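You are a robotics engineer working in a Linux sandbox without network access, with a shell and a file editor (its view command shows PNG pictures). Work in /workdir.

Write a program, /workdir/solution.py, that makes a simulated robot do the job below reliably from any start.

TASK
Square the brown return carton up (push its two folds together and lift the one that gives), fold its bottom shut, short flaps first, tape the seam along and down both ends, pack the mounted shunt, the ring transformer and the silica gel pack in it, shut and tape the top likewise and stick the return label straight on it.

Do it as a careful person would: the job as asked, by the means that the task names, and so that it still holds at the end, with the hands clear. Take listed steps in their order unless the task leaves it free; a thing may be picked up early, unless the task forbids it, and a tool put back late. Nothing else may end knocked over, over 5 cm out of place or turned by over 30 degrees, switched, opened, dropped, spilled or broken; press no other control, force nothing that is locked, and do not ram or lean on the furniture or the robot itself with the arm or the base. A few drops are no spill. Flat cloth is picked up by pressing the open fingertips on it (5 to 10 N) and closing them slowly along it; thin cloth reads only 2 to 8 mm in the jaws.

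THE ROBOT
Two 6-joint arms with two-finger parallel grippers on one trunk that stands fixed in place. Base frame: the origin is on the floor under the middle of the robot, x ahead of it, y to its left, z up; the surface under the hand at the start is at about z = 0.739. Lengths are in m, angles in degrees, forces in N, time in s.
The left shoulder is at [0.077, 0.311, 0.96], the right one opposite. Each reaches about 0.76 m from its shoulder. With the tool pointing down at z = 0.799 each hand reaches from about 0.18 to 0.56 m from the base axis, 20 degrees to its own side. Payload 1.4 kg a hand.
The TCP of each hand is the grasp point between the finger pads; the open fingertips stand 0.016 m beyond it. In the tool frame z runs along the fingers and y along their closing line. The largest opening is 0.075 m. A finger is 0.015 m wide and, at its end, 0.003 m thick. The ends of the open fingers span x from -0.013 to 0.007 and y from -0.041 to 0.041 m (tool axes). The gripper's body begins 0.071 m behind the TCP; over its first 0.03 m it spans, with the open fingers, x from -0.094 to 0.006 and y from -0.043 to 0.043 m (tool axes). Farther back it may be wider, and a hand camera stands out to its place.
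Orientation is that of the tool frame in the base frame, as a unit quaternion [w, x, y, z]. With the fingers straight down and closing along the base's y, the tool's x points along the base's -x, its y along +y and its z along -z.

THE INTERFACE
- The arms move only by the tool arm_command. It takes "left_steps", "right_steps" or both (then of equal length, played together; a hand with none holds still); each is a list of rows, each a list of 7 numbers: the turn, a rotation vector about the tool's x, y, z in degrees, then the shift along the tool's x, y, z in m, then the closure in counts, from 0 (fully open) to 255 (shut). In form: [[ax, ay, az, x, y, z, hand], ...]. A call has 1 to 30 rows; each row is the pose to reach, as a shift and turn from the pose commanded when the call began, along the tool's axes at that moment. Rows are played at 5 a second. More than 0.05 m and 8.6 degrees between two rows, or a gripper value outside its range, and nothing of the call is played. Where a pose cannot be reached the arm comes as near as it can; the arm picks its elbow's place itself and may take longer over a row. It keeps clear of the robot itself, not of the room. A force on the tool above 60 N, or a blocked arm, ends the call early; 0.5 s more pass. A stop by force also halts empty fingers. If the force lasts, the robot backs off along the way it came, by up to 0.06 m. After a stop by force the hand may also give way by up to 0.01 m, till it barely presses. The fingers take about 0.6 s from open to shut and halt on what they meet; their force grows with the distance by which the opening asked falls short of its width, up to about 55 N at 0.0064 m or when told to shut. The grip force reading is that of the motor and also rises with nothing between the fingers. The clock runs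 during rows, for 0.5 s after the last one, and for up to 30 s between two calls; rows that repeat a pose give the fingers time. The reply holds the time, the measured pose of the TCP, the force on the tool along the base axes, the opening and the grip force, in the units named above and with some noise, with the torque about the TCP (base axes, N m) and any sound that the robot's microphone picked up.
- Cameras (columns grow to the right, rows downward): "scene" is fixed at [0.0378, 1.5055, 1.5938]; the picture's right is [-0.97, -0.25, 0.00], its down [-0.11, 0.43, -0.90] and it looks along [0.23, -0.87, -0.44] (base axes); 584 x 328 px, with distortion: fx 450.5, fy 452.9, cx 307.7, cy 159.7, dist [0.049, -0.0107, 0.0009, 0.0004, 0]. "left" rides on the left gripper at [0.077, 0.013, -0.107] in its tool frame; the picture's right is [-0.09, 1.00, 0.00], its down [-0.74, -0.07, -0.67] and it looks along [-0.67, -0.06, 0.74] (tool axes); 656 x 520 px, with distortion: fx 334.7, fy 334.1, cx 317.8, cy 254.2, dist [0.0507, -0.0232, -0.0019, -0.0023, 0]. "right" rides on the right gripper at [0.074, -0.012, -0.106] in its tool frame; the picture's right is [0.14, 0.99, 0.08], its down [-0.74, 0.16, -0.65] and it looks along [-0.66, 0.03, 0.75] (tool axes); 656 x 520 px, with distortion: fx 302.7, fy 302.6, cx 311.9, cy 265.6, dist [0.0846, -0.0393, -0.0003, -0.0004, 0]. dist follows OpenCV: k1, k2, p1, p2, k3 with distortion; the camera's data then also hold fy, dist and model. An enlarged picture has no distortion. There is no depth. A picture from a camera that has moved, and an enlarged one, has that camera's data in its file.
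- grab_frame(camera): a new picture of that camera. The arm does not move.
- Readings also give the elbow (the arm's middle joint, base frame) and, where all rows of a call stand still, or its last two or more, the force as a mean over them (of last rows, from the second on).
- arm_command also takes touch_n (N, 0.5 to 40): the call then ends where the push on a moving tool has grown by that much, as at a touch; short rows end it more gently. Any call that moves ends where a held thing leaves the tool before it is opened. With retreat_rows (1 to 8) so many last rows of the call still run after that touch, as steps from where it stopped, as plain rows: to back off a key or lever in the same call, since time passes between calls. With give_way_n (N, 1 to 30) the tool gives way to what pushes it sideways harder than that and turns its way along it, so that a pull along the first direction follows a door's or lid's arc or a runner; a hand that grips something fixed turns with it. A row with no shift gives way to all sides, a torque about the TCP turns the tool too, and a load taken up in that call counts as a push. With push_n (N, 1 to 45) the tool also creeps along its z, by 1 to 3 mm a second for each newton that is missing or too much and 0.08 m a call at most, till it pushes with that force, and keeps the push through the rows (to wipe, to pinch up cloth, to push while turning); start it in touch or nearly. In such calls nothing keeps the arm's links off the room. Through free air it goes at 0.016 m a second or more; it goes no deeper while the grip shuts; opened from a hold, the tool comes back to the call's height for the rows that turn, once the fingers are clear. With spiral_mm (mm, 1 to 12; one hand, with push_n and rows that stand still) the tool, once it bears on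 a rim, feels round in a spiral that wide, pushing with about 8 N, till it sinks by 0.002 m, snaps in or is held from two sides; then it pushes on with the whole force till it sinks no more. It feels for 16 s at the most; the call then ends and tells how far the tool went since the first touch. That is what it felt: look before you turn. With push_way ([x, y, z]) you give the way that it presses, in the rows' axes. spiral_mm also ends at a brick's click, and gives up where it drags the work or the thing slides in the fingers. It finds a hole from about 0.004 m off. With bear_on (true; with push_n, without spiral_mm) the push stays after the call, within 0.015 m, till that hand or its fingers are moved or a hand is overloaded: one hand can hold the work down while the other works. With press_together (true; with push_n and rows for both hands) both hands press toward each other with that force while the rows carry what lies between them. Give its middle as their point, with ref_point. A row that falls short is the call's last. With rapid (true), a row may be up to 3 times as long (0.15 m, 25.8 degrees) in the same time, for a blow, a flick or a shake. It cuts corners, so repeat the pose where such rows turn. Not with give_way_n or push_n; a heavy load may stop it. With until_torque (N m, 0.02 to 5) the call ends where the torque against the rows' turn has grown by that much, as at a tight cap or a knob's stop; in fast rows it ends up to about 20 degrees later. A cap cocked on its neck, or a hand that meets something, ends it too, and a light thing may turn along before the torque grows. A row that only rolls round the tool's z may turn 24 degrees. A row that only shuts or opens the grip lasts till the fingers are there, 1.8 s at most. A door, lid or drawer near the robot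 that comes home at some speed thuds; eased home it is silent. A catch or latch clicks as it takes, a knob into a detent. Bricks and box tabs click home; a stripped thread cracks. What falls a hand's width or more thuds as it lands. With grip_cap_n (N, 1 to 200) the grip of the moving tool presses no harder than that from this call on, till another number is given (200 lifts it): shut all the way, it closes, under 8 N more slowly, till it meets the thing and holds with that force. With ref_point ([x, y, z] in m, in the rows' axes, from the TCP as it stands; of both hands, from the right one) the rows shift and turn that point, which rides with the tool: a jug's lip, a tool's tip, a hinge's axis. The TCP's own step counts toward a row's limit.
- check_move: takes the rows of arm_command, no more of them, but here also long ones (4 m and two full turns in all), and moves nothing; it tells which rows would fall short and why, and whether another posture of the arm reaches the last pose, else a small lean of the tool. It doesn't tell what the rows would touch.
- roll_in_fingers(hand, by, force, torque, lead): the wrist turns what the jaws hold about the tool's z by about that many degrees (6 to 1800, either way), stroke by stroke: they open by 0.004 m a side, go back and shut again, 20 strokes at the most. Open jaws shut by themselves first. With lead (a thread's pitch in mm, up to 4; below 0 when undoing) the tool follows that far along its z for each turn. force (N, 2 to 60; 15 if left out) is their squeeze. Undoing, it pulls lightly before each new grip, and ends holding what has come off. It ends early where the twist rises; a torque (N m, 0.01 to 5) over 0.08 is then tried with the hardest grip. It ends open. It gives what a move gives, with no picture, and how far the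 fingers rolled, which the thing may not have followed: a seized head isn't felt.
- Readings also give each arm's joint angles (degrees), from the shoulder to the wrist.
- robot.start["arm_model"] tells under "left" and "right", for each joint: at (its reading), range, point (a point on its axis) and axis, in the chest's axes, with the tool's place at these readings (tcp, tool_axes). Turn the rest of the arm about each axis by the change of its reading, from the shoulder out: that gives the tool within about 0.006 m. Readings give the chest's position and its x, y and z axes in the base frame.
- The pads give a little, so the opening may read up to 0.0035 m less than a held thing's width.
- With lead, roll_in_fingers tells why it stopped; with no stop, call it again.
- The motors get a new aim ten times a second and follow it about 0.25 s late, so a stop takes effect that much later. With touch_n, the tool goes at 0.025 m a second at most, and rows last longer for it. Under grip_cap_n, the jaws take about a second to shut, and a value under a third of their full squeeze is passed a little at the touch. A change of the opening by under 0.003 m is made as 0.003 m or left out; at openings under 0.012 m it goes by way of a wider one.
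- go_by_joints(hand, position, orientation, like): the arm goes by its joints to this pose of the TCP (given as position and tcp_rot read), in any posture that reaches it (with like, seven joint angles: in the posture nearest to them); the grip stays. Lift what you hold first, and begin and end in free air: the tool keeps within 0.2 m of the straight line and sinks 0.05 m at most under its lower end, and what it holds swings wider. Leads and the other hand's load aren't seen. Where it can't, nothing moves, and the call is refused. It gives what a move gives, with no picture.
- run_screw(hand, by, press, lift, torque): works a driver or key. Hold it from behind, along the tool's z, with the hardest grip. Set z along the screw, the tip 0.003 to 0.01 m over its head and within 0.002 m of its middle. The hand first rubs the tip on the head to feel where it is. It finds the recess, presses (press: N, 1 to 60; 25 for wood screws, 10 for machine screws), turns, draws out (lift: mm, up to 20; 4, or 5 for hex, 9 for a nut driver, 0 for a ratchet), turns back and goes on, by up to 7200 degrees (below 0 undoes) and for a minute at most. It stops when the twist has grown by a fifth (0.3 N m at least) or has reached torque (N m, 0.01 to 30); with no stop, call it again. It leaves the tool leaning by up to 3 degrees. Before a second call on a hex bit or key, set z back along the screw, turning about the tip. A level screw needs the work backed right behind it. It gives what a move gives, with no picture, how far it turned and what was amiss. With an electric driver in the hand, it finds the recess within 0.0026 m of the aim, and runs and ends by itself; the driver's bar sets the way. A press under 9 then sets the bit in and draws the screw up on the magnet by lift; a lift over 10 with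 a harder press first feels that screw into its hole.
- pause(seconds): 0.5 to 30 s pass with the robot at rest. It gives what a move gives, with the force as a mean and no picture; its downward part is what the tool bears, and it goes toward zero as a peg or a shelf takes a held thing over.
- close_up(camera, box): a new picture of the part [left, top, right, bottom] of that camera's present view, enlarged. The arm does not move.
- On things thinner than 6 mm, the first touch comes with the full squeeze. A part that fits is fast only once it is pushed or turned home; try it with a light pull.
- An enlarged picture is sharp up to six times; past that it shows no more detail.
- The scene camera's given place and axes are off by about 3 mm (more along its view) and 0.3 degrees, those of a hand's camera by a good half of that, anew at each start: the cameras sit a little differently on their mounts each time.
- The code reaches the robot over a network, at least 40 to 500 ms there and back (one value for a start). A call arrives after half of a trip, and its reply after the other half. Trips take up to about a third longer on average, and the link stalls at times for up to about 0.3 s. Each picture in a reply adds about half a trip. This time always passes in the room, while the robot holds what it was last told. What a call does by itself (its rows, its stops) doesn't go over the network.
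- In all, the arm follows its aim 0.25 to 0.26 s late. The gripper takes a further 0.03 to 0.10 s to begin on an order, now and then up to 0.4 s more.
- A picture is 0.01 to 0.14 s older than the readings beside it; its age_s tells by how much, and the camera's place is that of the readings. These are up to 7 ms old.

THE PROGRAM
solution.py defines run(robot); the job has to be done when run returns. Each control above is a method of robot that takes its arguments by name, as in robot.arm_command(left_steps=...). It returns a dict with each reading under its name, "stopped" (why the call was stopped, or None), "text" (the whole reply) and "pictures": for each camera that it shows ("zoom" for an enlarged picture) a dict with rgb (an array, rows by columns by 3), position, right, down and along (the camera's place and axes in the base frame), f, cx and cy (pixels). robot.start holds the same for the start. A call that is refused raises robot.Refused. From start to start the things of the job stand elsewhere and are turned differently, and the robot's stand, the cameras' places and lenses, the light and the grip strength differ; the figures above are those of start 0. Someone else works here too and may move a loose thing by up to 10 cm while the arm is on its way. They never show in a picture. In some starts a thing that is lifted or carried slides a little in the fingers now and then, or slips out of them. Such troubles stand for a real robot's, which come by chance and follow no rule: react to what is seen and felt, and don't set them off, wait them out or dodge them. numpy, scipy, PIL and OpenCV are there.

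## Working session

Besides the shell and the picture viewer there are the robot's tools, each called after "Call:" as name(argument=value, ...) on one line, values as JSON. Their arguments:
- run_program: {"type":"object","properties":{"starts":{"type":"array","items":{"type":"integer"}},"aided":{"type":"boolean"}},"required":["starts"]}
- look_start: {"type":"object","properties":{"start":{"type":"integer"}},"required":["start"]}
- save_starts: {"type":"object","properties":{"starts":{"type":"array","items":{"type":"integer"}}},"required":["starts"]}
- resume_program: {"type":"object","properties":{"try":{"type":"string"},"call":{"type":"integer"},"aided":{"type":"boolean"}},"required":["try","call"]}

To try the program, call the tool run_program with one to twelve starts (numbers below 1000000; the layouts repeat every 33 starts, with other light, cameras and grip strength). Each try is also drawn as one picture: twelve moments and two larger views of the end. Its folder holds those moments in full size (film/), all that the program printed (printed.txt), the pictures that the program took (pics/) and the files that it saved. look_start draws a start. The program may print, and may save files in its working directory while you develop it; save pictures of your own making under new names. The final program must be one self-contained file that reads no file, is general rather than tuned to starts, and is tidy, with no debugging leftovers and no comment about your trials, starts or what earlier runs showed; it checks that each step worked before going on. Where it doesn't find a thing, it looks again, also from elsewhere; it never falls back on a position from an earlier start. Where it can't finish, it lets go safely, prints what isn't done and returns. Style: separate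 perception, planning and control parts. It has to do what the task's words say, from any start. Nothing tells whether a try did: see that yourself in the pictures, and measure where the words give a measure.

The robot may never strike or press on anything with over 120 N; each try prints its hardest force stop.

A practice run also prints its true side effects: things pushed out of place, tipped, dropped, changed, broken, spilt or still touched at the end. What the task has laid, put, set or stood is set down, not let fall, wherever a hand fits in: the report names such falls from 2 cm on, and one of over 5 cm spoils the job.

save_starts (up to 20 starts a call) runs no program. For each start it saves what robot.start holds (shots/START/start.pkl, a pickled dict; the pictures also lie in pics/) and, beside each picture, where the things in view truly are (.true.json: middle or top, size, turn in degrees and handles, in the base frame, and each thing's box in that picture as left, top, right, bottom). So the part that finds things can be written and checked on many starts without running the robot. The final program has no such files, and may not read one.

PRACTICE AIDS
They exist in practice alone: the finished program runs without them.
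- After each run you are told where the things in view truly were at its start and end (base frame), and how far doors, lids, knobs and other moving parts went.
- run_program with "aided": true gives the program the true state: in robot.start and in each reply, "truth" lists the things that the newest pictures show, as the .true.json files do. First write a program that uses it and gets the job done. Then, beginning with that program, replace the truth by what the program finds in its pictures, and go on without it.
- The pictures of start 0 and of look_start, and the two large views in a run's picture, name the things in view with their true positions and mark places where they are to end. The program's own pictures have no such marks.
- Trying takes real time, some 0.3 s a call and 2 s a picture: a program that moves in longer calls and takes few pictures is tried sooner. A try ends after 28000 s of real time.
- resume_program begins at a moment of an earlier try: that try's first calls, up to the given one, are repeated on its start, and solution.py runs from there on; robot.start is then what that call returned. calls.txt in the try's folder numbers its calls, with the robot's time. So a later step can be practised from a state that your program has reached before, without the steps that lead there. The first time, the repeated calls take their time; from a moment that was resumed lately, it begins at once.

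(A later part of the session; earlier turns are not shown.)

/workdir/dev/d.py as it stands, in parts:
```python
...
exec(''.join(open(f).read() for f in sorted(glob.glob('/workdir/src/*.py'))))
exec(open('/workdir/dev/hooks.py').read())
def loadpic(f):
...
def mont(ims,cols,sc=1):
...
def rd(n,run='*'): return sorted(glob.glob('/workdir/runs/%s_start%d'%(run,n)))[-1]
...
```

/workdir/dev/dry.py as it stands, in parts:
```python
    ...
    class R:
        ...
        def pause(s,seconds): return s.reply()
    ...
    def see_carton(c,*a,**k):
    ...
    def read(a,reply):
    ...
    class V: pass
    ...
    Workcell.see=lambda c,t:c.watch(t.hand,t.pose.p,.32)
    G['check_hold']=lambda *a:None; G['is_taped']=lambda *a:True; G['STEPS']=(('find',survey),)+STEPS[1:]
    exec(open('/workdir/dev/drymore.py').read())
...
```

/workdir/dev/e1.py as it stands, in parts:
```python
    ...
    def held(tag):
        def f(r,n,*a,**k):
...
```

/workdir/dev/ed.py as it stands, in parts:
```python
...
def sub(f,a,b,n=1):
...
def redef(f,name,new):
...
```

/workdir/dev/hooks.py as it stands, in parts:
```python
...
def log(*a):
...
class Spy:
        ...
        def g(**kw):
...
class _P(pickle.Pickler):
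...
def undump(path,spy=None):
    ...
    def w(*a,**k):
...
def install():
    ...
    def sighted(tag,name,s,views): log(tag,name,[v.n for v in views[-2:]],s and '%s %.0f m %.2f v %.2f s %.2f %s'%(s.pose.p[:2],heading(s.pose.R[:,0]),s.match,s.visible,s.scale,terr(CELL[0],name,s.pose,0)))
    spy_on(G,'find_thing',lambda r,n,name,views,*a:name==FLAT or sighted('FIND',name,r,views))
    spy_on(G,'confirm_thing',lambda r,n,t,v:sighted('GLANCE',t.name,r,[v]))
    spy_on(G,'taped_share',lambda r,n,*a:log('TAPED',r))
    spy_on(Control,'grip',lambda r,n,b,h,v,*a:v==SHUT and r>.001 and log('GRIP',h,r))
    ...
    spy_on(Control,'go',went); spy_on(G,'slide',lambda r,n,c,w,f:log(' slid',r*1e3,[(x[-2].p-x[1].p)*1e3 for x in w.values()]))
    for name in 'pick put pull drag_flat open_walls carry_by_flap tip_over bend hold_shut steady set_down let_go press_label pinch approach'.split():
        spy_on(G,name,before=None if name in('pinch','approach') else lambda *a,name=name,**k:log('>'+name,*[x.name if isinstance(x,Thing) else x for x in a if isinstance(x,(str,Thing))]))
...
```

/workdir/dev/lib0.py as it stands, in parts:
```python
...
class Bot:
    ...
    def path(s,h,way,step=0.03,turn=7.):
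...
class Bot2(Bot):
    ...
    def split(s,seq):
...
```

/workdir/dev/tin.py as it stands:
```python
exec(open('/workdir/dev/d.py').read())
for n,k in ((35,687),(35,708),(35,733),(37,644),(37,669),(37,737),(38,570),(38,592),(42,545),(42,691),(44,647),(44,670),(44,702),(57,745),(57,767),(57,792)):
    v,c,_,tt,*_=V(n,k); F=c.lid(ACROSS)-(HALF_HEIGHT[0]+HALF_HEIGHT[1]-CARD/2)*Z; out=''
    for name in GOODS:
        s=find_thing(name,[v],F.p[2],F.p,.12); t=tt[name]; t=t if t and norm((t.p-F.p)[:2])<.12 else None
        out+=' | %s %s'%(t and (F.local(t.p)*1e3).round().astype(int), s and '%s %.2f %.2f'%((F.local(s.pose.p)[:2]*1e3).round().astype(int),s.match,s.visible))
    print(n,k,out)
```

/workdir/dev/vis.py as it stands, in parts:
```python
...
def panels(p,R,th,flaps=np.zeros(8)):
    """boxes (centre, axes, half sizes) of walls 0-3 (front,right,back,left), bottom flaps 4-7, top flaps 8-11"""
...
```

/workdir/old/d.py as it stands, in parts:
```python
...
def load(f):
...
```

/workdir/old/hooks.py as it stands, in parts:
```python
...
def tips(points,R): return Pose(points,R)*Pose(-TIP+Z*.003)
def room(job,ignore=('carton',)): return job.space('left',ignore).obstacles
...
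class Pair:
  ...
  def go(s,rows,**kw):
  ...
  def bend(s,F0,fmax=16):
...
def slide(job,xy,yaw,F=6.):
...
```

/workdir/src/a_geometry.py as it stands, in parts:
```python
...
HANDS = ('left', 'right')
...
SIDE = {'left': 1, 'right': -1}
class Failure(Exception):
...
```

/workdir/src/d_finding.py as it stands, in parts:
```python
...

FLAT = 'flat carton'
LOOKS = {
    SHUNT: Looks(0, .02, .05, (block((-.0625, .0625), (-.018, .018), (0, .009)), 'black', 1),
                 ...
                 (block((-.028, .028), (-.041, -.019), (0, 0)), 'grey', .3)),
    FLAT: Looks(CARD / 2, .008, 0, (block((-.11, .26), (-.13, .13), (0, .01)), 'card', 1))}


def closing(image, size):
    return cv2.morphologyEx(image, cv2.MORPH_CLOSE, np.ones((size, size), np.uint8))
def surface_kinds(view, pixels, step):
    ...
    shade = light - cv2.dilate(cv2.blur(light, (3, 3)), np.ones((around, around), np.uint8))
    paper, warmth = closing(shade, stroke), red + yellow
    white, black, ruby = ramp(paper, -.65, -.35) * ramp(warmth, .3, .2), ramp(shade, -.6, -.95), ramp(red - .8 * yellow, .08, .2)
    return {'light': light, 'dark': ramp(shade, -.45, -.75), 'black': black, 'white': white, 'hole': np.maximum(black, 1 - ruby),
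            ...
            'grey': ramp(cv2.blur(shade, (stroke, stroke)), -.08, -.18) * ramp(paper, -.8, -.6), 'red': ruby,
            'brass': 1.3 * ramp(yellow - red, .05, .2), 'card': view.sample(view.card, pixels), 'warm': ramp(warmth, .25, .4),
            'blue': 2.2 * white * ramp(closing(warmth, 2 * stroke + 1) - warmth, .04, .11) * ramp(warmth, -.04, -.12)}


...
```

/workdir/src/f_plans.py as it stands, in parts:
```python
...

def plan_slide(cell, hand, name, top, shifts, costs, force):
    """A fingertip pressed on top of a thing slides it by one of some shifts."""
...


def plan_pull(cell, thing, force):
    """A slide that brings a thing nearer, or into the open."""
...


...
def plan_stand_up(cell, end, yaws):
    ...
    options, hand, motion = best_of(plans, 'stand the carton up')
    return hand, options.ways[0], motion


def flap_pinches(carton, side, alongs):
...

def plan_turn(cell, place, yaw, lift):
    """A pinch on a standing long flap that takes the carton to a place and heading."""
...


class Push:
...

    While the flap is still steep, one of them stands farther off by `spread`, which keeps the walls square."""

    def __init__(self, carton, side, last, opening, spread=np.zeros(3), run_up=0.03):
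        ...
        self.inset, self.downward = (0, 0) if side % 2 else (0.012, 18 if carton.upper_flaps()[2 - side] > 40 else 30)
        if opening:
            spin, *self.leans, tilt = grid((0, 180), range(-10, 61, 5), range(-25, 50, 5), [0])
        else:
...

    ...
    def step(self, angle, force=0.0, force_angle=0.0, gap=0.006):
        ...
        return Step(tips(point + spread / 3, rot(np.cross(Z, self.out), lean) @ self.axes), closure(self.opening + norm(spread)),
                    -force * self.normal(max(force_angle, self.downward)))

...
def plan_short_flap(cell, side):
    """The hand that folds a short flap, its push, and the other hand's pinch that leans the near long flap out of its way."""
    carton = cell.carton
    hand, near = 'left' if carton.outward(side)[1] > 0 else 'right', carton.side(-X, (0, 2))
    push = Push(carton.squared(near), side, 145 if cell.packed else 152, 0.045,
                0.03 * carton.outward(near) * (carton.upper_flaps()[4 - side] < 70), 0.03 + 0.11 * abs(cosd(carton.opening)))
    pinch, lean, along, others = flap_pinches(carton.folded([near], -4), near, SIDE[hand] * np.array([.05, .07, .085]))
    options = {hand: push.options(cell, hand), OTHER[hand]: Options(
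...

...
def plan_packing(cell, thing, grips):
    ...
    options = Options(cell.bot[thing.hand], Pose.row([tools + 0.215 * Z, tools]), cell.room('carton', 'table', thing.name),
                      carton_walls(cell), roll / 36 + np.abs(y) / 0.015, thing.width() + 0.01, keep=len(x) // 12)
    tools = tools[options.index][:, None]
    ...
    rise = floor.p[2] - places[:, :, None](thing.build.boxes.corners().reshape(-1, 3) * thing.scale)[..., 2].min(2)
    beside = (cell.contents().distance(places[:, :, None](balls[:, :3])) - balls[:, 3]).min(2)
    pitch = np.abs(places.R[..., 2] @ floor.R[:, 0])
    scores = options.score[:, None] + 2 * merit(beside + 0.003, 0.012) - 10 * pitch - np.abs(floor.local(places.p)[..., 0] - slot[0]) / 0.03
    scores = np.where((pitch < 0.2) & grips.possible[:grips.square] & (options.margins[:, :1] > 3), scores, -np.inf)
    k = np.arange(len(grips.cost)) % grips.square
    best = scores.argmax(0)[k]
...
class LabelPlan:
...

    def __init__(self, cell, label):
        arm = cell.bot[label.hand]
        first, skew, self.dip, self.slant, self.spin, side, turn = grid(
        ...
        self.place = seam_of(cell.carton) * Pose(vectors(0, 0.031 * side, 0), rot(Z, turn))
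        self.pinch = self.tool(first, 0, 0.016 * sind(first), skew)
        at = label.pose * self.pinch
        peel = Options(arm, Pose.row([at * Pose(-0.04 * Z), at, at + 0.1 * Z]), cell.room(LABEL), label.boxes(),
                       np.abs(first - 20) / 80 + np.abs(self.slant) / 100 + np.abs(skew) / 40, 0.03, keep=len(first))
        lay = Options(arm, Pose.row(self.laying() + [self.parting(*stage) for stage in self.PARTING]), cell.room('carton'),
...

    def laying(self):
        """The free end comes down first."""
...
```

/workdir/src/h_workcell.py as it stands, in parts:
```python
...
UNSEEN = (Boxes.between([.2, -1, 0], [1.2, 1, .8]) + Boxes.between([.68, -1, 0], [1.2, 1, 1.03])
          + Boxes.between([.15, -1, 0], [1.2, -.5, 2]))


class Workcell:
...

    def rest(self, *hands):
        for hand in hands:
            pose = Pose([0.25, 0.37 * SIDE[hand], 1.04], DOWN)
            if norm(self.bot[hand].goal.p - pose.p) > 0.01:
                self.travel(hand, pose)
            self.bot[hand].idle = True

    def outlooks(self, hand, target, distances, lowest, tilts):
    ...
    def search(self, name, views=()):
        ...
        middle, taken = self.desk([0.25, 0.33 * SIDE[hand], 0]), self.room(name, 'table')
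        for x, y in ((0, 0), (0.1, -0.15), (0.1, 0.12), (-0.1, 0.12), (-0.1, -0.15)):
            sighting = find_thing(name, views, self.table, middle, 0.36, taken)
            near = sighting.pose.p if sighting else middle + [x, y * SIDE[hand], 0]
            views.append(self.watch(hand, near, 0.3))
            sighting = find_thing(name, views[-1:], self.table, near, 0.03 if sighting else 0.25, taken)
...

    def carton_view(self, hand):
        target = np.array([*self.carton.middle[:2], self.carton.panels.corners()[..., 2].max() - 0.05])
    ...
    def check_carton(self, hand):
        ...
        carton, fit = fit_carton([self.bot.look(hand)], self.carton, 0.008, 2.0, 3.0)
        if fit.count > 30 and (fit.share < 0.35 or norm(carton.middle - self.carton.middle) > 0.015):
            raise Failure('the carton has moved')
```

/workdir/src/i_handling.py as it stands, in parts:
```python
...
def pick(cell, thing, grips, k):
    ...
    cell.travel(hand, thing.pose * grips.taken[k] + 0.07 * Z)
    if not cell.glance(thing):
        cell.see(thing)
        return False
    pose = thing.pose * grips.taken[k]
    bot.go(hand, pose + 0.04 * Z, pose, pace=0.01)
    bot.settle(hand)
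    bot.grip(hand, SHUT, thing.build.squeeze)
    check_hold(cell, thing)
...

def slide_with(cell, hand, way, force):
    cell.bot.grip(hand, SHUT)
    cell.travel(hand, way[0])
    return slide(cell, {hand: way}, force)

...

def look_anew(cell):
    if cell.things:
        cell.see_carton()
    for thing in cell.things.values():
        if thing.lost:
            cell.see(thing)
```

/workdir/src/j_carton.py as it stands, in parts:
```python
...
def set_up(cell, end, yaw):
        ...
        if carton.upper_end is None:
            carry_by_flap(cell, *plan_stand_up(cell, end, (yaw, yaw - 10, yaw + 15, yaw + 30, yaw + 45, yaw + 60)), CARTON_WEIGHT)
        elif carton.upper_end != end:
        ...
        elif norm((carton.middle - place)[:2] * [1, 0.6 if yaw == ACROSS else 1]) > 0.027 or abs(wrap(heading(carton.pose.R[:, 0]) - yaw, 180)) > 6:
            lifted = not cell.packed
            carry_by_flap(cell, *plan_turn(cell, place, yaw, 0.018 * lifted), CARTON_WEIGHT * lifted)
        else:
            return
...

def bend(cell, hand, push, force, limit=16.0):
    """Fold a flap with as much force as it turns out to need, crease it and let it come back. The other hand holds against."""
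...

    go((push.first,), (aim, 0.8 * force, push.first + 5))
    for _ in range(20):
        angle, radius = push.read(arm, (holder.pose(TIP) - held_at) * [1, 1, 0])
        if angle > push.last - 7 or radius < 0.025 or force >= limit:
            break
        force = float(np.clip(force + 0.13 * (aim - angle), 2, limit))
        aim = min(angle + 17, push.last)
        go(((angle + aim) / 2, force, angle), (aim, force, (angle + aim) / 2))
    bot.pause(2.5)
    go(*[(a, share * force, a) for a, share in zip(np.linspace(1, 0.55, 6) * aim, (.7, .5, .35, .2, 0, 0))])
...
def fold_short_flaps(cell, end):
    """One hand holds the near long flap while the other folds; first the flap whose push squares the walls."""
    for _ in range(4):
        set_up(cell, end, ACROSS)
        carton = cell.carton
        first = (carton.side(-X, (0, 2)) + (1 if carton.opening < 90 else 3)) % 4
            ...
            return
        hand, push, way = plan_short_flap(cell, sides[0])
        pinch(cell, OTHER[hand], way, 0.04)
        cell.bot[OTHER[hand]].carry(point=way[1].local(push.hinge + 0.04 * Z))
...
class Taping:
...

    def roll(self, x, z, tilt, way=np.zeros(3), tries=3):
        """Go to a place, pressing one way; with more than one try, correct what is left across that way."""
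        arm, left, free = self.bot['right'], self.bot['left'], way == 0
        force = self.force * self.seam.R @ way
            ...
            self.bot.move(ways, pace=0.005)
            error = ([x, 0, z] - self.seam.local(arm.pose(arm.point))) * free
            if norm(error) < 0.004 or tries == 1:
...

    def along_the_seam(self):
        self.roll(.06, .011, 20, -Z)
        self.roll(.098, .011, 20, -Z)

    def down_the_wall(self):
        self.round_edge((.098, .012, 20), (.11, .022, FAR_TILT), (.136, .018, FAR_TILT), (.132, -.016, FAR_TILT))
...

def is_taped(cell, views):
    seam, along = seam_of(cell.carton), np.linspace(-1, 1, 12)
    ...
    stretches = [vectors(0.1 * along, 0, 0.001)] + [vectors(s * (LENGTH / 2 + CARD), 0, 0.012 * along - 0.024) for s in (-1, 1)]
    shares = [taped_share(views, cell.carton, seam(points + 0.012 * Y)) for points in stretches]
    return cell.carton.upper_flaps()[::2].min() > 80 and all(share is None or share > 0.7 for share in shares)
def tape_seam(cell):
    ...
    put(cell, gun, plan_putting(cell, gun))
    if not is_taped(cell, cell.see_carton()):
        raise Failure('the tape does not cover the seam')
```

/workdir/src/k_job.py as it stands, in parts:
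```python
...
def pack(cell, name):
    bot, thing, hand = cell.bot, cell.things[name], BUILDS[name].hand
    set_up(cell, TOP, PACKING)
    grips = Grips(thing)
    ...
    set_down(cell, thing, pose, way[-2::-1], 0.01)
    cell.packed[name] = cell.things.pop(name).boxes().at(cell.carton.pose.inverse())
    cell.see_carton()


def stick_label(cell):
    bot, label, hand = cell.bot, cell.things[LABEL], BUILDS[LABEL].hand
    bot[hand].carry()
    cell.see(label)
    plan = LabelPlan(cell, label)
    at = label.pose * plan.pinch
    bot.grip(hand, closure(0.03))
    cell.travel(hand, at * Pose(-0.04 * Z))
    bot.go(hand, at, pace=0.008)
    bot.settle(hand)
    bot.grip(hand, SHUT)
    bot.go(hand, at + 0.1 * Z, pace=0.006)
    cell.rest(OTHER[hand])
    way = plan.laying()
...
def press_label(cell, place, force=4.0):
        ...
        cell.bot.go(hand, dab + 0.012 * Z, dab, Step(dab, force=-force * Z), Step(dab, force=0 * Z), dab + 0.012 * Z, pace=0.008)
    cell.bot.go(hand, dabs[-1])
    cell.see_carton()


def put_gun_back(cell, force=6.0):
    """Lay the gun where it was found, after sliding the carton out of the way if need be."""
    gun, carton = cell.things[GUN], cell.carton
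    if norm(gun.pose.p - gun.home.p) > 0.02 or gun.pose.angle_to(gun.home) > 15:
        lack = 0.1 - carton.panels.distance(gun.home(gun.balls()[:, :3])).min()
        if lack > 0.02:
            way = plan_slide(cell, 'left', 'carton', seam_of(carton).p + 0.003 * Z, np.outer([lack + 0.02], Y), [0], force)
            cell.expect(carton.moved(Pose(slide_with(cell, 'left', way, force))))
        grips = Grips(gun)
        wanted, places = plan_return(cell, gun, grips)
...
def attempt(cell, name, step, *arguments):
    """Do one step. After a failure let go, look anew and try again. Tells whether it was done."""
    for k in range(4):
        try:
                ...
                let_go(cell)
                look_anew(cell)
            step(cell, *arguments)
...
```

```bash
cd /workdir
python3 - <<'E'
exec(open('dev/ed.py').read())
# ---- workcell
sub('h','''          + Boxes.between([.15, -1, 0], [1.2, -.5, 2]))
''','''          + Boxes.between([.15, -1, 0], [1.2, -.5, 2]))
REST = np.array([-17.0, -3, 95, 84, 90, -17])
''')
redef('h','rest','''
    def rest(self, *hands):
        for hand in hands:
            if norm(self.bot[hand].aim - REST) > 2:
                self.take_posture(hand, REST)
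            self.bot[hand].idle = True
''')
sub('h','''        for x, y in ((0, 0), (0.1, -0.15), (0.1, 0.12), (-0.1, 0.12), (-0.1, -0.15)):
            sighting = find_thing(name, views, self.table, middle, 0.36, taken)
            near = sighting.pose.p if sighting else middle + [x, y * SIDE[hand], 0]
            views.append(self.watch(hand, near, 0.3))''','''        for x, y in ((0, 0), (0.18, -0.2), (0.15, 0.12), (-0.1, 0.12), (-0.1, -0.2), (0.1, -0.1), (0, 0)):
            sighting = find_thing(name, views, self.table, middle, 0.36, taken)
            near = sighting.pose.p if sighting else middle + [x, y * SIDE[hand], 0]
            views.append(self.watch(hand, near, 0.3 if sighting else 0.38))''')
sub('h','''    def carton_view(self, hand):''','''    def find_inside(self, thing):
        """Tell whether a thing shows on the floor of the open carton, and note where."""
        floor = carton_floor(self).p
        looks = PACKED_SHUNT if thing.name == SHUNT else thing.name
        sighting = find_thing(looks, [self.watch(thing.hand, floor, 0.38)], floor[2], floor, 0.1)
        if sighting:
            thing.pose = sighting.pose
        return sighting is not None

    def note_packed(self, thing):
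        self.packed[thing.name] = self.things.pop(thing.name).boxes().at(self.carton.pose.inverse())

    def carton_view(self, hand):''')
sub('h','fit.share < 0.35 or norm(carton.middle - self.carton.middle) > 0.015','fit.share < 0.3 or norm(carton.middle - self.carton.middle) > 0.018')
# ---- finding
sub('d',"FLAT = 'flat carton'\n","FLAT, PACKED_SHUNT, STUCK_LABEL = 'flat carton', 'shunt in the carton', 'label on the carton'\n")
sub('d','''    FLAT: Looks(CARD / 2, .008, 0, (block((-.11, .26), (-.13, .13), (0, .01)), 'card', 1))}
''','''    FLAT: Looks(CARD / 2, .008, 0, (block((-.11, .26), (-.13, .13), (0, .01)), 'card', 1))}
LOOKS[STUCK_LABEL] = Looks(0, 0, 0, *LOOKS[LABEL].parts[1:])
LOOKS[PACKED_SHUNT] = Looks(0, .02, .05, *((points, kind, 1) for (points, _, _), kind in zip(LOOKS[SHUNT].parts, ('dim', 'bright', 'bright'))))
''')
sub('d','''    paper, warmth = closing(shade, stroke), red + yellow
''','''    paper, warmth, glow = closing(shade, stroke), red + yellow, light - cv2.blur(light, (2 * around,) * 2)
''')
sub('d',"""            'brass': 1.3 *""","""            'dim': ramp(glow, -.05, -.3), 'bright': ramp(glow, .25, .55),
            'brass': 1.3 *""")
redef('d','taped_share','''
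def taped_share(views, carton, points, across):
    """The share of these points on the carton that look unlike the bare card on both sides, or None if too few are in view."""
    taped, seen = np.zeros(len(points), bool), np.zeros(len(points), bool)
    for view in views:
        lanes = points[:, None] + np.outer([0.01, -0.048, 0.048], across)
        length, _, _, face = carton.panels.cast(view.pose.p, lanes[:, 0] - view.pose.p)
        clear = view.sees(lanes).all(1) & (length > 0.97) & ((face * unit(view.pose.p - points)).sum(1) > 0.25)
        colour = view.sample(view.colour, view.project(lanes))
        taped, seen = taped | clear & (norm(colour[:, 0] - colour[:, 1:].mean(1)) > 0.07), seen | clear
    return taped.sum() / seen.sum() if seen.mean() > 0.6 else None
''')
sub('j','seam(points + 0.012 * Y))','seam(points), seam.R[:, 1])')
# ---- plans
redef('f','plan_slide','''
def plan_slide(cell, hand, name, spots, shifts, costs, force=0.0, beside=Boxes()):
    """A fingertip comes down at one of some spots, on or beside a thing, and slides it by the shift that goes with that spot."""
    k, way, lean, spin = (a.astype(int) for a in grid(range(len(spots)), (-20, 0, 20), range(0, 76, 5), range(0, 360, 30)))
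    tip = tips(spots[k], rot(Z, heading(spots[0] - arm_base(hand)) + way) @ rot(Y, -lean) @ DOWN @ rot(Z, spin))
    cell.bot[hand].carry(point=TIP)
    options = Options(cell.bot[hand], Pose.row([tip + 0.04 * Z, tip, tip + shifts[k], tip + shifts[k] + 0.04 * Z]), cell.room(name),
                      [beside] * 2 + [Boxes()] * 2, np.array(costs)[k] + lean / 200, forces=np.outer([0, 1, 1, 0], -force * Z), bare=0)
    return best_of([(options,)], 'reach the ' + name)[0].ways[0]
''')
redef('f','plan_pull','''
def plan_pull(cell, thing):
    """The shut fingers hook behind one side of a thing and draw it nearer, or into the open."""
    box, base = thing.boxes(), arm_base(thing.hand)
    side, veer, gap = grid(range(4), range(-30, 31, 15), (0.015, 0.026))
    ways = rot(Z, 90 * side + veer) @ box.R[0, :, 0]
    spots = box.C[0] + 0.004 * Z - ways * ((box.H[0, side.astype(int) % 2] + gap) / cosd(veer))[:, None]
    free = (cell.room(thing.name, 'table') + cell.off_table()).distance(box.C[0] + 0.08 * ways)
    if free.max() <= 0.04:
        raise Failure('the %s is hemmed in' % thing.name)
    costs = 15 * np.abs(norm((box.C[0] + 0.08 * ways - base)[:, :2]) - 0.36) - 2 * merit(free, 0.08) + np.abs(veer) / 100
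    return plan_slide(cell, thing.hand, thing.name, *(a[free > 0.04] for a in (spots, 0.1 * ways, costs)), beside=box)
''')
sub('f','''    return hand, options.ways[0], motion

''','''    return {hand: options.ways[0]}, carton.moved(motion)

''')
redef('f','plan_turn','''
def plan_turn(cell, place, yaw):
    """Pinches on standing long flaps that lift the carton to a place and heading: one for the empty carton, else two."""
    carton, options = cell.carton, {}
    turn = wrap(yaw - heading(carton.pose.R[:, 0]), 180)
    motions = [carton.slide(carton.middle + s * (place - carton.middle), s * turn) for s in np.linspace(0, 1, 5)]
    for hand, side in itertools.product(HANDS, carton.standing_sides()):
        pinch, lean, along, others = flap_pinches(carton, side, (-.06, -.03, 0, .03, .06))
        ways = Pose.row([pinch + 0.045 * Z, pinch] + [m * pinch + 0.02 * Z for m in motions] + [motions[-1] * pinch + z * Z for z in (0, 0.045)])
        options[hand, side] = Options(cell.bot[hand], ways, cell.room('carton'), [others] * 2 + [others.at(m) for m in motions + motions[-1:] * 2],
                                      np.abs(lean) / 200 + (10 if cell.packed else 3) * np.abs(along), 0.04, bare=0)
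    if cell.packed and len(options) == 4:
        pair = max(({'left': options['left', side], 'right': options['right', 2 - side]} for side in (0, 2)),
                   key=lambda pair: pair['right'].beside(pair['left'], 0.03)[0])
        return {hand: pair[hand].ways[rank] for hand, rank in best_pair(pair).items()}, carton.moved(motions[-1])
    best, hand = best_of([(some, hand) for (hand, _), some in options.items()], 'turn the carton')
    return {hand: best.ways[0]}, carton.moved(motions[-1])


def plan_creasing(cell, side):
    """A pinch on a short flap that squares the walls and bends the flap till it stays between the long ones."""
    carton = cell.carton
    states = [carton, carton.folded([side], 12)] + [carton.sheared(92).folded([side], angle) for angle in (15, 35, 55, 29)]
    poses, leans, alongs, others = zip(*(flap_pinches(state, side, (-.035, -.02, 0, .02, .035)) for state in states))
    ways = Pose.row([poses[0] + 0.045 * Z, *poses, poses[-1] + 0.045 * (cosd(29) * Z - sind(29) * states[-1].outward(side))])
    best, hand = best_of([(Options(cell.bot[hand], ways, cell.room('carton'), [others[0], *others, others[-1]],
                                   np.abs(leans[0]) / 100 + 3 * np.abs(alongs[0]), 0.035, bare=0), hand) for hand in HANDS], 'crease the flap')
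    return {hand: best.ways[0]}, states[-1].sheared(85)
''')
sub('f','''        if opening:
            spin, *self.leans''','''        self.aside = 0.45 * carton.outward(side - 1) if side % 2 and carton.can_shear() and not spread.any() else np.zeros(3)
        if opening:
            spin, *self.leans''')
sub('f','''    While the flap is still steep, one of them stands farther off by `spread`, which keeps the walls square."""''',
'''    While the flap is still steep, one of them stands farther off by `spread`, which keeps the walls square.
    A short flap that takes much force is also pushed aside, which frees its corner from the wall."""''')
sub('f','-force * self.normal(max(force_angle, self.downward)))','max(force - 4, 0) * self.aside - force * self.normal(max(force_angle, self.downward * ramp(force, 2, 6))))')
sub('f','145 if cell.packed else 152','160')
sub('f','carton.folded([near], -4)','carton.folded([near], -1)')
sub('f',"and the other hand's pinch that leans the near long flap out of its way.","and the other hand's pinch on the near long flap.")
sub('f','''        peel = Options(arm, Pose.row([at * Pose(-0.04 * Z), at, at + 0.1 * Z]), cell.room(LABEL), label.boxes(),
                       np.abs(first - 20) / 80 + np.abs(self.slant) / 100 + np.abs(skew) / 40, 0.03, keep=len(first))''',
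'''        peel = Options(arm, Pose.row(self.peeling()), cell.room(LABEL), label.boxes(),
                       np.abs(first - 20) / 60 + np.abs(self.slant) / 100 + np.abs(skew) / 40, self.OPENING, keep=len(first))''')
sub('f','''        self.pinch = self.tool(first, 0, 0.016 * sind(first), skew)
        at = label.pose * self.pinch
''','''        self.pinch, self.way_in = label.pose * self.tool(first, 0, 0.014 * sind(first), skew), label.pose.R[:, 1]
''')
sub('f','''    def __init__(self, cell, label):
        arm =''','''    OPENING = 0.05

    def __init__(self, cell, label):
        arm =''')
sub('f','''    def laying(self):''','''    def peeling(self):
        """The fingers come on level, one above the label and one below."""
        return [self.pinch - 0.045 * self.way_in, self.pinch, self.pinch + 0.1 * Z]

    def laying(self):''')
# ---- handling
sub('i','''    if not cell.glance(thing):
        cell.see(thing)
        return False
''','''    if not cell.glance(thing):
        before = thing.pose
        cell.see(thing)
        if norm(thing.pose.p - before.p) > 0.012 or thing.pose.angle_to(before) > 8:
            return False
        cell.travel(hand, thing.pose * grips.taken[k] + 0.07 * Z)
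''')
sub('i','''def slide_with(cell, hand, way, force):
    cell.bot.grip(hand, SHUT)
    cell.travel(hand, way[0])
''','''def slide_with(cell, hand, way, force=0.0):
    cell.bot.grip(hand, SHUT)
    cell.travel(hand, way[0])
    cell.bot.settle(hand, way[1], 0.003)
''')
redef('i','pull','''
def pull(cell, thing):
    thing.pose = thing.pose + 0.6 * slide_with(cell, thing.hand, plan_pull(cell, thing))
    cell.see(thing)
''')
redef('i','look_anew','''
def look_anew(cell):
    if cell.things:
        cell.see_carton()
    for thing in [thing for thing in cell.things.values() if thing.lost]:
        if thing.name in GOODS and cell.carton.upper_end == TOP and cell.find_inside(thing):
            cell.note_packed(thing)
        else:
            cell.see(thing)
''')
# ---- carton
redef('j','carry_by_flap','''
def lead_by_flaps(cell, ways, after, weight):
    """Pinch flaps, follow a way with each while bearing a weight, and let go. That should leave the carton as `after`."""
    bot, middle = cell.bot, cell.carton.middle
    cell.rest(*(hand for hand in HANDS if hand not in ways))
    for hand, way in ways.items():
        pinch(cell, hand, way, 0.042)
        bot[hand].carry(weight=weight / len(ways), middle=way[1].local(middle) * (len(ways) == 1))
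    cell.doubts = [after]
    bot.move({hand: way[2:-2] for hand, way in ways.items()}, pace=0.012, hold=6)
    bot.move({hand: [way[-2]] for hand, way in ways.items()}, pace=0.006)
    for hand in ways:
        bot[hand].carry()
    bot.move({hand: [way[-2]] for hand, way in ways.items()})
    for hand, way in ways.items():
        bot.grip(hand, closure(0.032))
        bot.go(hand, way[-1])
    cell.expect(after)
''')
sub('j','carry_by_flap(cell, *plan_stand_up','lead_by_flaps(cell, *plan_stand_up')
sub('j','''            lifted = not cell.packed
            carry_by_flap(cell, *plan_turn(cell, place, yaw, 0.018 * lifted), CARTON_WEIGHT * lifted)
''','''            lead_by_flaps(cell, *plan_turn(cell, place, yaw), CARTON_WEIGHT + sum(BUILDS[name].weight for name in cell.packed))
''')
sub('j','def bend(cell, hand, push, force, limit=16.0):','def bend(cell, hand, push, force):')
sub('j','go((push.first,), (aim,','go((push.first,), (push.first + 3, 2.0, push.first), (aim,')
sub('j','radius < 0.025 or force >= limit:','radius < 0.025 or force >= (16 if angle < 120 else 9):')
sub('j','(aim - angle), 2, limit))','(aim - angle), 2, 16))')
sub('j','bot.pause(2.5)','bot.pause(4.0)')
sub('j','''first the flap whose push squares the walls."""
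    for _ in range(4):''','''first the flap whose push squares the walls.

    Walls that can still give are locked beforehand, by a crease in that flap."""
    for _ in range(6):''')
sub('j','''        hand, push, way = plan_short_flap(cell, sides[0])
''','''        if carton.can_shear() and carton.upper_flaps()[1::2].max() < 18:
            lead_by_flaps(cell, *plan_creasing(cell, first), -2.0)
            continue
        hand, push, way = plan_short_flap(cell, sides[0])
''')
sub('j','''        self.roll(.098, .011, 20, -Z)
''','''        self.roll(.098, .011, 20, -Z)
        self.seam += np.clip(self.roller()[2] - 0.0125, -0.015, 0.015) * Z
''')
sub('j','''    def along_the_seam(self):
''','''    def along_the_seam(self):
        """The height at which the roller bears also shows how far the gun has slid in the fingers."""
''')
sub('j','''        arm, left, free = self.bot['right'], self.bot['left'], way == 0''','''        left, free = self.bot['left'], way == 0''')
sub('j','self.seam.local(arm.pose(arm.point))) * free','self.roller()) * free')
sub('j','''    def roll(self, x, z,''','''    def roller(self):
        return self.seam.local(self.bot['right'].pose(self.bot['right'].point))

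    def roll(self, x, z,''')
# ---- job
sub('k','''    bot, thing, hand = cell.bot, cell.things[name], BUILDS[name].hand
    set_up''','''    if name in cell.packed:
        return
    bot, thing, hand = cell.bot, cell.things[name], BUILDS[name].hand
    set_up''')
sub('k','''    cell.packed[name] = cell.things.pop(name).boxes().at(cell.carton.pose.inverse())
    cell.see_carton()
''','''    thing.lost = True
    cell.see_carton()
    if not any(cell.find_inside(thing) for _ in range(3)):
        raise Failure('the %s does not show in the carton' % name)
    cell.note_packed(thing)
''')
sub('k','def stick_label(cell):\n','def lay_label(cell):\n')
sub('k','''    at = label.pose * plan.pinch
    bot.grip(hand, closure(0.03))
    cell.travel(hand, at * Pose(-0.04 * Z))
    bot.go(hand, at, pace=0.008)
    bot.settle(hand)
    bot.grip(hand, SHUT)
    bot.go(hand, at + 0.1 * Z, pace=0.006)
''','''    before, at, above = plan.peeling()
    bot.grip(hand, closure(plan.OPENING))
    cell.travel(hand, before)
    bot.settle(hand)
    bot.settle(hand, at)
    bot.grip(hand, SHUT)
    bot.go(hand, above, pace=0.006)
''')
sub('k','''    cell.see_carton()
    press_label(cell, plan.place)
''','''    cell.see_carton()


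def find_label(cell):
    """Where the label lies on the carton, or None."""
    top = seam_of(cell.carton).p
    for hand in HANDS:
        sighting = find_thing(STUCK_LABEL, [cell.watch(hand, top, 0.3)], top[2], top, 0.1)
        if sighting:
            return sighting.pose
    return None
''')
sub('k','''    cell.bot.go(hand, dabs[-1])
    cell.see_carton()
''','''    cell.bot.go(hand, dabs[-1])
    cell.see_carton()


def stick_label(cell):
    place = find_label(cell)
    if place is None:
        lay_label(cell)
        place = find_label(cell)
    if place is None:
        raise Failure('the label is not on the carton')
    press_label(cell, place)
''')
sub('k',"seam_of(carton).p + 0.003 * Z, np.outer","seam_of(carton).p[None] + 0.003 * Z, np.outer")
sub('k','for k in range(4):','for k in range(5):')
sub('/workdir/dev/hooks.py','carry_by_flap','lead_by_flaps')
sub('/workdir/dev/hooks.py',"name==FLAT or sighted('FIND',name,r,views)","name==FLAT or sighted('FIND',{PACKED_SHUNT:SHUNT,STUCK_LABEL:LABEL}.get(name,name),r,views)")
sub('/workdir/dev/dry.py',"    G['check_hold']=","""    Workcell.find_inside=lambda c,t:c.watch(t.hand,carton_floor(c).p,.38) and True
    def find_label(c):
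        top=seam_of(c.carton); [c.watch(h,top.p,.3) for h in HANDS]; c.nl=getattr(c,'nl',0)+1; return top*Pose(.031*Y,rot(Z,90)) if c.nl>1 else None
    G['find_label']=find_label
    G['check_hold']=""")
sub('/workdir/dev/tin.py',"find_thing(name,[v],F.p[2],F.p,.12)","find_thing(PACKED_SHUNT if name==SHUNT else name,[v],F.p[2],F.p,.1)")
E
python3 dev/tin.py | sed 's/  */ /g' | cut -d'|' -f1,2; cat > dev/tlab.py <<'E'
exec(open('/workdir/dev/d.py').read())
for n in (35,38,42,44):
    a=[int(l.split()[1]) for l in open(rd(n)+'/ckpts.txt') if l.split()[0] in('12','13')]
    for k in range(a[0]-6,a[1]):
        if os.path.exists(rd(n)+'/view_%04d.pkl'%k):
            v,c,_,tt,*_=V(n,k); S=seam_of(c); s=find_thing(STUCK_LABEL,[v],S.p[2],S.p,.1)
            print(n,k,'%.2f'%unit(v.pose.p-S.p)[2],s and ((S.local(s.pose.p)*1e3).round(),round(heading(s.pose.R[:,0]@S.R)),round(s.match,2),round(s.visible,2),tt[LABEL] and (S.local(tt[LABEL].p)*1e3).round()))
for a in '35:518 35:593 35:939 35:1013 37:570 38:498 38:1081 42:470 42:893 44:553 44:906 57:515 57:591 57:666'.split():
    n,k=map(int,a.split(':')); c=V(n,k)[1]; seam=seam_of(c); along=np.linspace(-1,1,12)
    views=[V(n,j)[0] for j in range(k-6,k+1) if os.path.exists(rd(n)+'/view_%04d.pkl'%j)]
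    st=[vectors(0.1 * along, 0, 0.001)] + [vectors(s * (LENGTH / 2 + CARD), 0, 0.012 * along - 0.024) for s in (-1, 1)]
    print(a,[taped_share(views,c,seam(p),seam.R[:,1]) for p in st])
E
python3 dev/tlab.py | sed 's/np.float64//g; s/array//g; s/  */ /g'
```

```text
35 687 | [-18 44 10] [-20 44] 0.64 1.00 
35 708 | [-16 47 10] [-18 46] 0.65 1.00 
35 733 | [-20 44 10] None 
37 644 | [-27 50 8] None 
37 669 | [-18 54 8] [-18 56] 0.68 1.00 
37 737 | [-20 53 8] [-21 54] 0.64 1.00 
38 570 | [-11 22 8] [-5 22] 0.63 1.00 
38 592 | [-16 23 8] [-17 23] 0.68 1.00 
42 545 | [-25 48 6] [-20 71] 0.62 1.00 
42 691 | [-21 49 6] [-20 73] 0.60 1.00 
44 647 | [-40 50 7] None 
44 670 | [-35 52 7] [-36 54] 0.69 1.00 
44 702 | [-35 48 7] [-33 51] 0.66 1.00 
57 745 | [-28 47 4] None 
57 767 | [-26 48 4] [-24 46] 0.68 1.00 
57 792 | [-25 47 4] None 
35 1009 0.74 None
35 1011 0.71 None
35 1013 0.50 None
35 1016 0.54 None
35 1021 -0.02 None
35 1028 0.15 None
35 1036 0.44 (([-13., -6., 0.]), -44, (0.65), (0.53), ([ 2., 26., 10.]))
35 1040 0.62 (([ 7., 28., 0.]), -89, (0.86), (0.79), ([ 6., 26., -7.]))
35 1043 0.76 (([ 8., 27., 0.]), 91, (0.9), (0.97), ([ 6., 26., -7.]))
35 1046 0.65 (([11., 25., 0.]), 90, (0.85), (1.0), ([ 6., 26., -7.]))
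35 1048 0.76 (([ 4., 30., 0.]), 90, (0.88), (1.0), ([ 6., 26., -7.]))
35 1051 0.77 (([-11., 46., 0.]), -179, (0.9), (0.76), ([11., 26., -7.]))
35 1061 0.73 (([15., 23., 0.]), 91, (0.89), (0.75), ([11., 26., -7.]))
35 1063 0.79 (([ 9., 29., 0.]), 90, (0.89), (1.0), ([11., 26., -7.]))
38 1077 0.54 None
38 1079 0.69 None
38 1081 0.69 None
38 1084 0.56 None
38 1088 -0.02 None
38 1095 0.29 None
38 1101 0.25 None
38 1105 0.28 None
38 1108 0.47 None
38 1111 0.63 None
38 1113 0.58 None
38 1117 0.83 None
38 1127 0.58 None
38 1129 0.65 None
42 889 0.68 None
42 891 0.67 None
42 893 0.41 None
42 896 0.62 None
42 901 0.00 None
42 908 0.24 None
42 913 0.42 None
42 917 0.63 (([ 6., 33., 0.]), 92, (0.63), (0.86), ([ 5., 31., -8.]))
42 920 0.76 (([ 8., 32., 0.]), 90, (0.85), (0.98), ([ 5., 31., -8.]))
42 923 0.69 (([10., 46., 0.]), 85, (0.78), (0.95), ([ 5., 31., -8.]))
42 925 0.73 (([ 4., 34., 0.]), 90, (0.76), (1.0), ([ 5., 31., -8.]))
42 928 0.67 (([ 1., 32., 0.]), 89, (0.81), (0.85), ([ 6., 31., -8.]))
42 938 0.64 (([11., 30., 0.]), 89, (0.81), (0.95), ([ 6., 31., -8.]))
42 940 0.69 (([ 6., 36., 0.]), 90, (0.84), (1.0), ([ 6., 31., -8.]))
44 902 0.68 None
44 904 0.80 None
44 906 0.57 None
44 909 0.57 None
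44 914 0.11 None
44 920 0.32 None
44 926 0.44 None
44 930 0.63 (([ 1., 32., 0.]), 89, (0.77), (0.86), ([ 1., 32., -6.]))
44 933 0.77 (([ 2., 31., 0.]), 88, (0.93), (0.98), ([ 1., 32., -6.]))
44 936 0.57 (([ 2., 31., 0.]), 87, (0.71), (1.0), ([ 1., 32., -6.]))
44 938 0.56 (([-2., 38., 0.]), 88, (0.7), (1.0), ([ 1., 32., -6.]))
44 941 0.76 (([-1., 32., 0.]), 90, (0.91), (0.81), ([-4., 30., -6.]))
44 951 0.66 (([-3., 30., 0.]), 89, (0.77), (0.89), ([-4., 30., -6.]))
44 953 0.63 (([-5., 37., 0.]), 89, (0.72), (1.0), ([-4., 30., -6.]))
35:518 [(1.0), (1.0), (1.0)]
35:593 [(1.0), (1.0), (1.0)]
35:939 [(1.0), (1.0), None]
35:1013 [(1.0), (1.0), None]
37:570 [(1.0), None, None]
38:498 [(1.0), None, None]
38:1081 [(1.0), None, (1.0)]
42:470 [(1.0), (1.0), (1.0)]
42:893 [(1.0), (1.0), (1.0)]
44:553 [(1.0), None, (1.0)]
44:906 [(1.0), (1.0), (1.0)]
57:515 [(1.0), None, None]
57:591 [(1.0), None, (1.0)]
57:666 [(1.0), None, (1.0)]
```

```bash
cd /workdir; python3 - <<'E'
exec(open('dev/d.py').read())
for n in (35,37,38,42,44,57):
    L=pickle.load(open(rd(n)+'/log.pkl','rb'))
    print(n,[(l[0],[s for s in l[2] if s in('up_the_wall','along_the_seam','down_the_wall','cut','steady')]) for l in L if 'snap' in str(l[4].get('heard'))])
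ims=[]
for n,k in ((35,733),(37,644),(38,570),(42,545),(44,647),(57,745)):
    v,c,*_=V(n,k); F=c.lid(ACROSS)-.085*Z; ch=Chart([v],F.p,.13,.001); K=ch.kinds[0]
    ims.append(np.vstack([v.sample(v.rgb,v.project(ch.points)),np.uint8(255*np.stack([K['bright'],K['warm']*.3,K['dim']],2))]))
mont(ims,6,.9)
E
```

```text
35 [(499, ['cut']), (574, ['cut']), (920, ['cut']), (994, ['cut'])]
37 [(551, ['cut'])]
38 [(479, ['cut']), (1037, ['up_the_wall']), (1060, ['down_the_wall']), (1062, ['cut'])]
42 [(451, ['cut']), (874, ['cut'])]
44 [(534, ['cut']), (887, ['cut'])]
57 [(492, ['down_the_wall']), (496, ['cut']), (572, ['cut']), (647, ['cut'])]
```

View /workdir/dev/m.png

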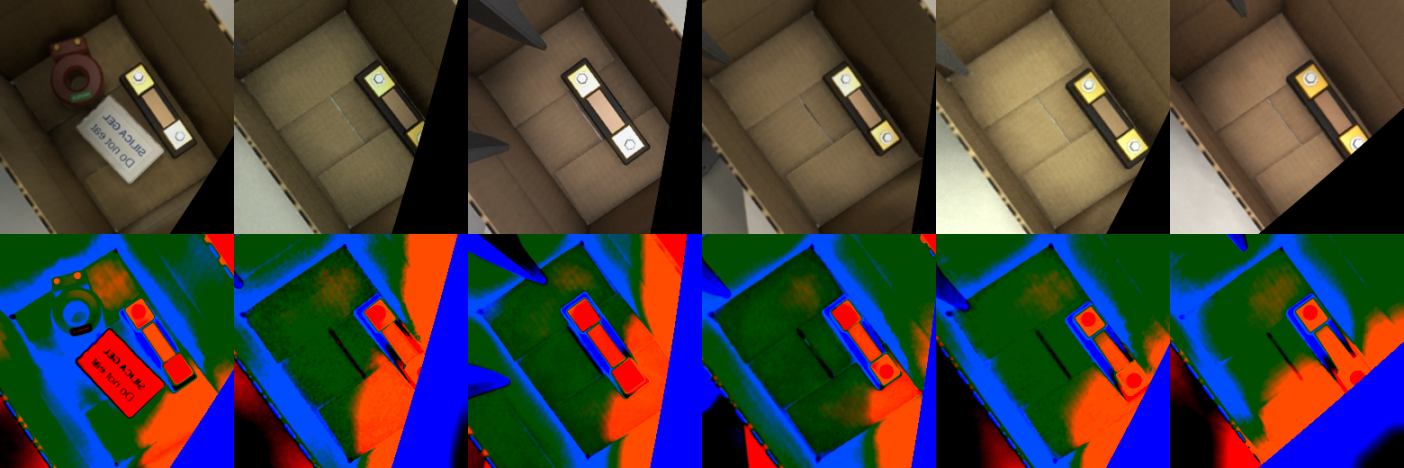

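```bash
cd /workdir; python3 - <<'E'
exec(open('dev/ed.py').read())
sub('d','light - cv2.blur(light, (2 * around,) * 2)','light - np.median(light[light > 0])')
sub('d',"""*((points, kind, 1) for (points, _, _), kind in zip(LOOKS[SHUNT].parts, ('dim', 'bright', 'bright'))))""",
"""(LOOKS[SHUNT].parts[0][0], 'dim', 1), (block((-.0545, .0545), (-.012, .012), (.02, .023)), 'bright', 1))""")
redef('h','find_inside','''
    def find_inside(self, thing):
        """Tell whether a thing shows on the floor of the open carton, and note where."""
        floor, looks = carton_floor(self), PACKED_SHUNT if thing.name == SHUNT else thing.name
        for x, y in (SLOTS[thing.name], (-0.04, 0), (0.04, 0)):
            view = self.watch(thing.hand, floor([x, y, 0.02]), 0.38, floor.R @ [-x, -y, 0.25])
            sighting = find_thing(looks, [view], floor.p[2], floor.p, 0.1)
            if sighting:
                thing.pose = sighting.pose
                return True
        return False
''')
redef('j','is_taped','''
def is_taped(cell):
    """Tell whether the flaps are shut and no bare stretch shows along the seam or down its ends."""
    views = cell.see_carton()
    seam, along = seam_of(cell.carton), np.linspace(-1, 1, 12)
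    stretches = [('right', vectors(0.1 * along, 0, 0.001), Z)]
    stretches += [(hand, vectors(s * (LENGTH / 2 + CARD), 0, 0.012 * along - 0.024), [s, 0, 0.6]) for hand, s in SIDE.items()]
    for hand, points, way in stretches:
        share = taped_share(views, cell.carton, seam(points), seam.R[:, 1])
        for _ in range(2):
            if share is None or share < 0.7:
                views.append(cell.watch(hand, seam(points[-1]), 0.27, seam.R @ way))
                share = taped_share(views, cell.carton, seam(points), seam.R[:, 1])
        if share is not None and share < 0.7:
            return False
    return cell.carton.upper_flaps()[::2].min() > 78
''')
sub('j','is_taped(cell, cell.see_carton())','is_taped(cell)')
sub('k','''    for hand in HANDS:
        sighting = find_thing(STUCK_LABEL, [cell.watch(hand, top, 0.3)], top[2], top, 0.1)
        if sighting:''','''    for hand in HANDS * 2:
        sighting = find_thing(STUCK_LABEL, [cell.watch(hand, top, 0.32)], top[2], top, 0.1)
        if sighting and sighting.visible > 0.85:''')
sub('f','''    pitch = np.abs(places.R[..., 2] @ floor.R[:, 0])
    scores = options.score[:, None] + 2 * merit(beside + 0.003, 0.012) - 10 * pitch - np.abs(floor.local(places.p)[..., 0] - slot[0]) / 0.03
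''','''    pitch = np.abs(places.R[..., 2] @ floor.R[:, 0])
    scores = options.score[:, None] + 2 * merit(beside + 0.003, 0.012) + np.minimum(inside, 0) / 0.006
    scores -= 10 * pitch + np.abs(floor.local(places.p)[..., 0] - slot[0]) / 0.018
''')
sub('f','''    beside = (cell.contents().distance(places[:, :, None](balls[:, :3])) - balls[:, 3]).min(2)
''','''    beside, inside = ((boxes.distance(places[:, :, None](balls[:, :3])) - balls[:, 3]).min(2) for boxes in (cell.contents(), cell.carton.panels[:4]))
''')
sub('f','np.abs(y) / 0.015','np.abs(y) / (0.008 if thing.name == SHUNT else 0.015)')
E
python3 dev/tin.py | sed 's/  */ /g' | cut -d'|' -f1,2; cat > dev/tpack.py <<'E'
exec(open('/workdir/dev/d.py').read())
for n in map(int,sys.argv[1:]):
    c=undump(rd(n,'067')+'/6.ckpt')[0]; out=''
    for name in GOODS:
        t=c.things[name]; g=Grips(t); sc,poses=plan_packing(c,t,g); w=np.where(sc>sc.max()-1.2,2*sc,-np.inf); now=grip_scores(c,t,g); ok=np.isfinite((now+w).max()); k=(now+w).argmax() if ok else w.argmax()
        t.pose=poses[k]*g.held[k].inverse(); f=carton_floor(c); b=t.balls(); q=c.bot['left'].model.joints([poses[k]]); ce,ra=arm_balls(c.bot['left'].model,q,gripper_balls(t.width()+.01))
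        out+='| %s %s yaw %.0f bes %.0f wall %.0f gap %.0f m %.0f '%('' if ok else 'PARK',(f.local(t.pose.p)[:2]*1e3).round(),heading(t.pose.R[:,1]@f.R),1e3*min(.1,(c.contents().distance(t.pose(b[:,:3]))-b[:,3]).min()),1e3*(carton_walls(c).distance(t.pose(b[:,:3]))-b[:,3]).min(),1e3*(carton_walls(c).distance(ce)-ra).min(),joint_margin(q)[0])
        c.note_packed(t)
    print(n,out)
E
python3 dev/tpack.py 35 37 38 42 44 57
```

```text
35 687 | [-18 44 10] [-17 44] 0.72 1.00 
35 708 | [-16 47 10] None 
35 733 | [-20 44 10] None 
37 644 | [-27 50 8] None 
37 669 | [-18 54 8] None 
37 737 | [-20 53 8] [-21 54] 0.75 1.00 
38 570 | [-11 22 8] [-8 22] 0.72 1.00 
38 592 | [-16 23 8] [-16 23] 0.74 1.00 
42 545 | [-25 48 6] [-22 48] 0.79 1.00 
42 691 | [-21 49 6] [-18 48] 0.78 1.00 
44 647 | [-40 50 7] [-36 53] 0.64 1.00 
44 670 | [-35 52 7] [-36 54] 0.77 1.00 
44 702 | [-35 48 7] [-32 50] 0.76 1.00 
57 745 | [-28 47 4] [-21 45] 0.76 0.95 
57 767 | [-26 48 4] [-25 46] 0.80 1.00 
57 792 | [-25 47 4] [-17 46] 0.78 0.95 
35 |  [-30.  40.] yaw 90 bes 100 wall 17 gap 2 m 36 |  [70.  6.] yaw -39 bes 11 wall -3 gap 6 m 35 |  [-20.  -6.] yaw 90 bes -4 wall 37 gap -5 m 38 
37 |  [-30.  40.] yaw 90 bes 100 wall 16 gap 2 m 44 |  [70.  6.] yaw -39 bes 10 wall -1 gap 7 m 27 | PARK [-20. -15.] yaw -90 bes 4 wall 29 gap -7 m 29 
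38 |  [-30.  28.] yaw 90 bes 100 wall 11 gap 5 m 37 |  [70.  6.] yaw 39 bes 5 wall -2 gap 7 m 34 | PARK [-20. -18.] yaw 90 bes -4 wall 27 gap -15 m 41 
42 |  [-30.  40.] yaw -90 bes 100 wall 18 gap 2 m 38 | PARK [70.  6.] yaw -39 bes 13 wall -0 gap 8 m 33 | PARK [-20.  -6.] yaw 90 bes -4 wall 38 gap -5 m 40 
44 |  [-30.  40.] yaw 90 bes 100 wall 14 gap 2 m 37 |  [70.  6.] yaw 39 bes 12 wall 0 gap 8 m 34 | PARK [-20.  -6.] yaw 90 bes -2 wall 40 gap -3 m 38 
57 |  [-30.  41.] yaw -90 bes 100 wall 10 gap 2 m 37 |  [70.  6.] yaw -39 bes 7 wall 0 gap 8 m 34 |  [-20.  -6.] yaw -90 bes -4 wall 39 gap -4 m 39 
```

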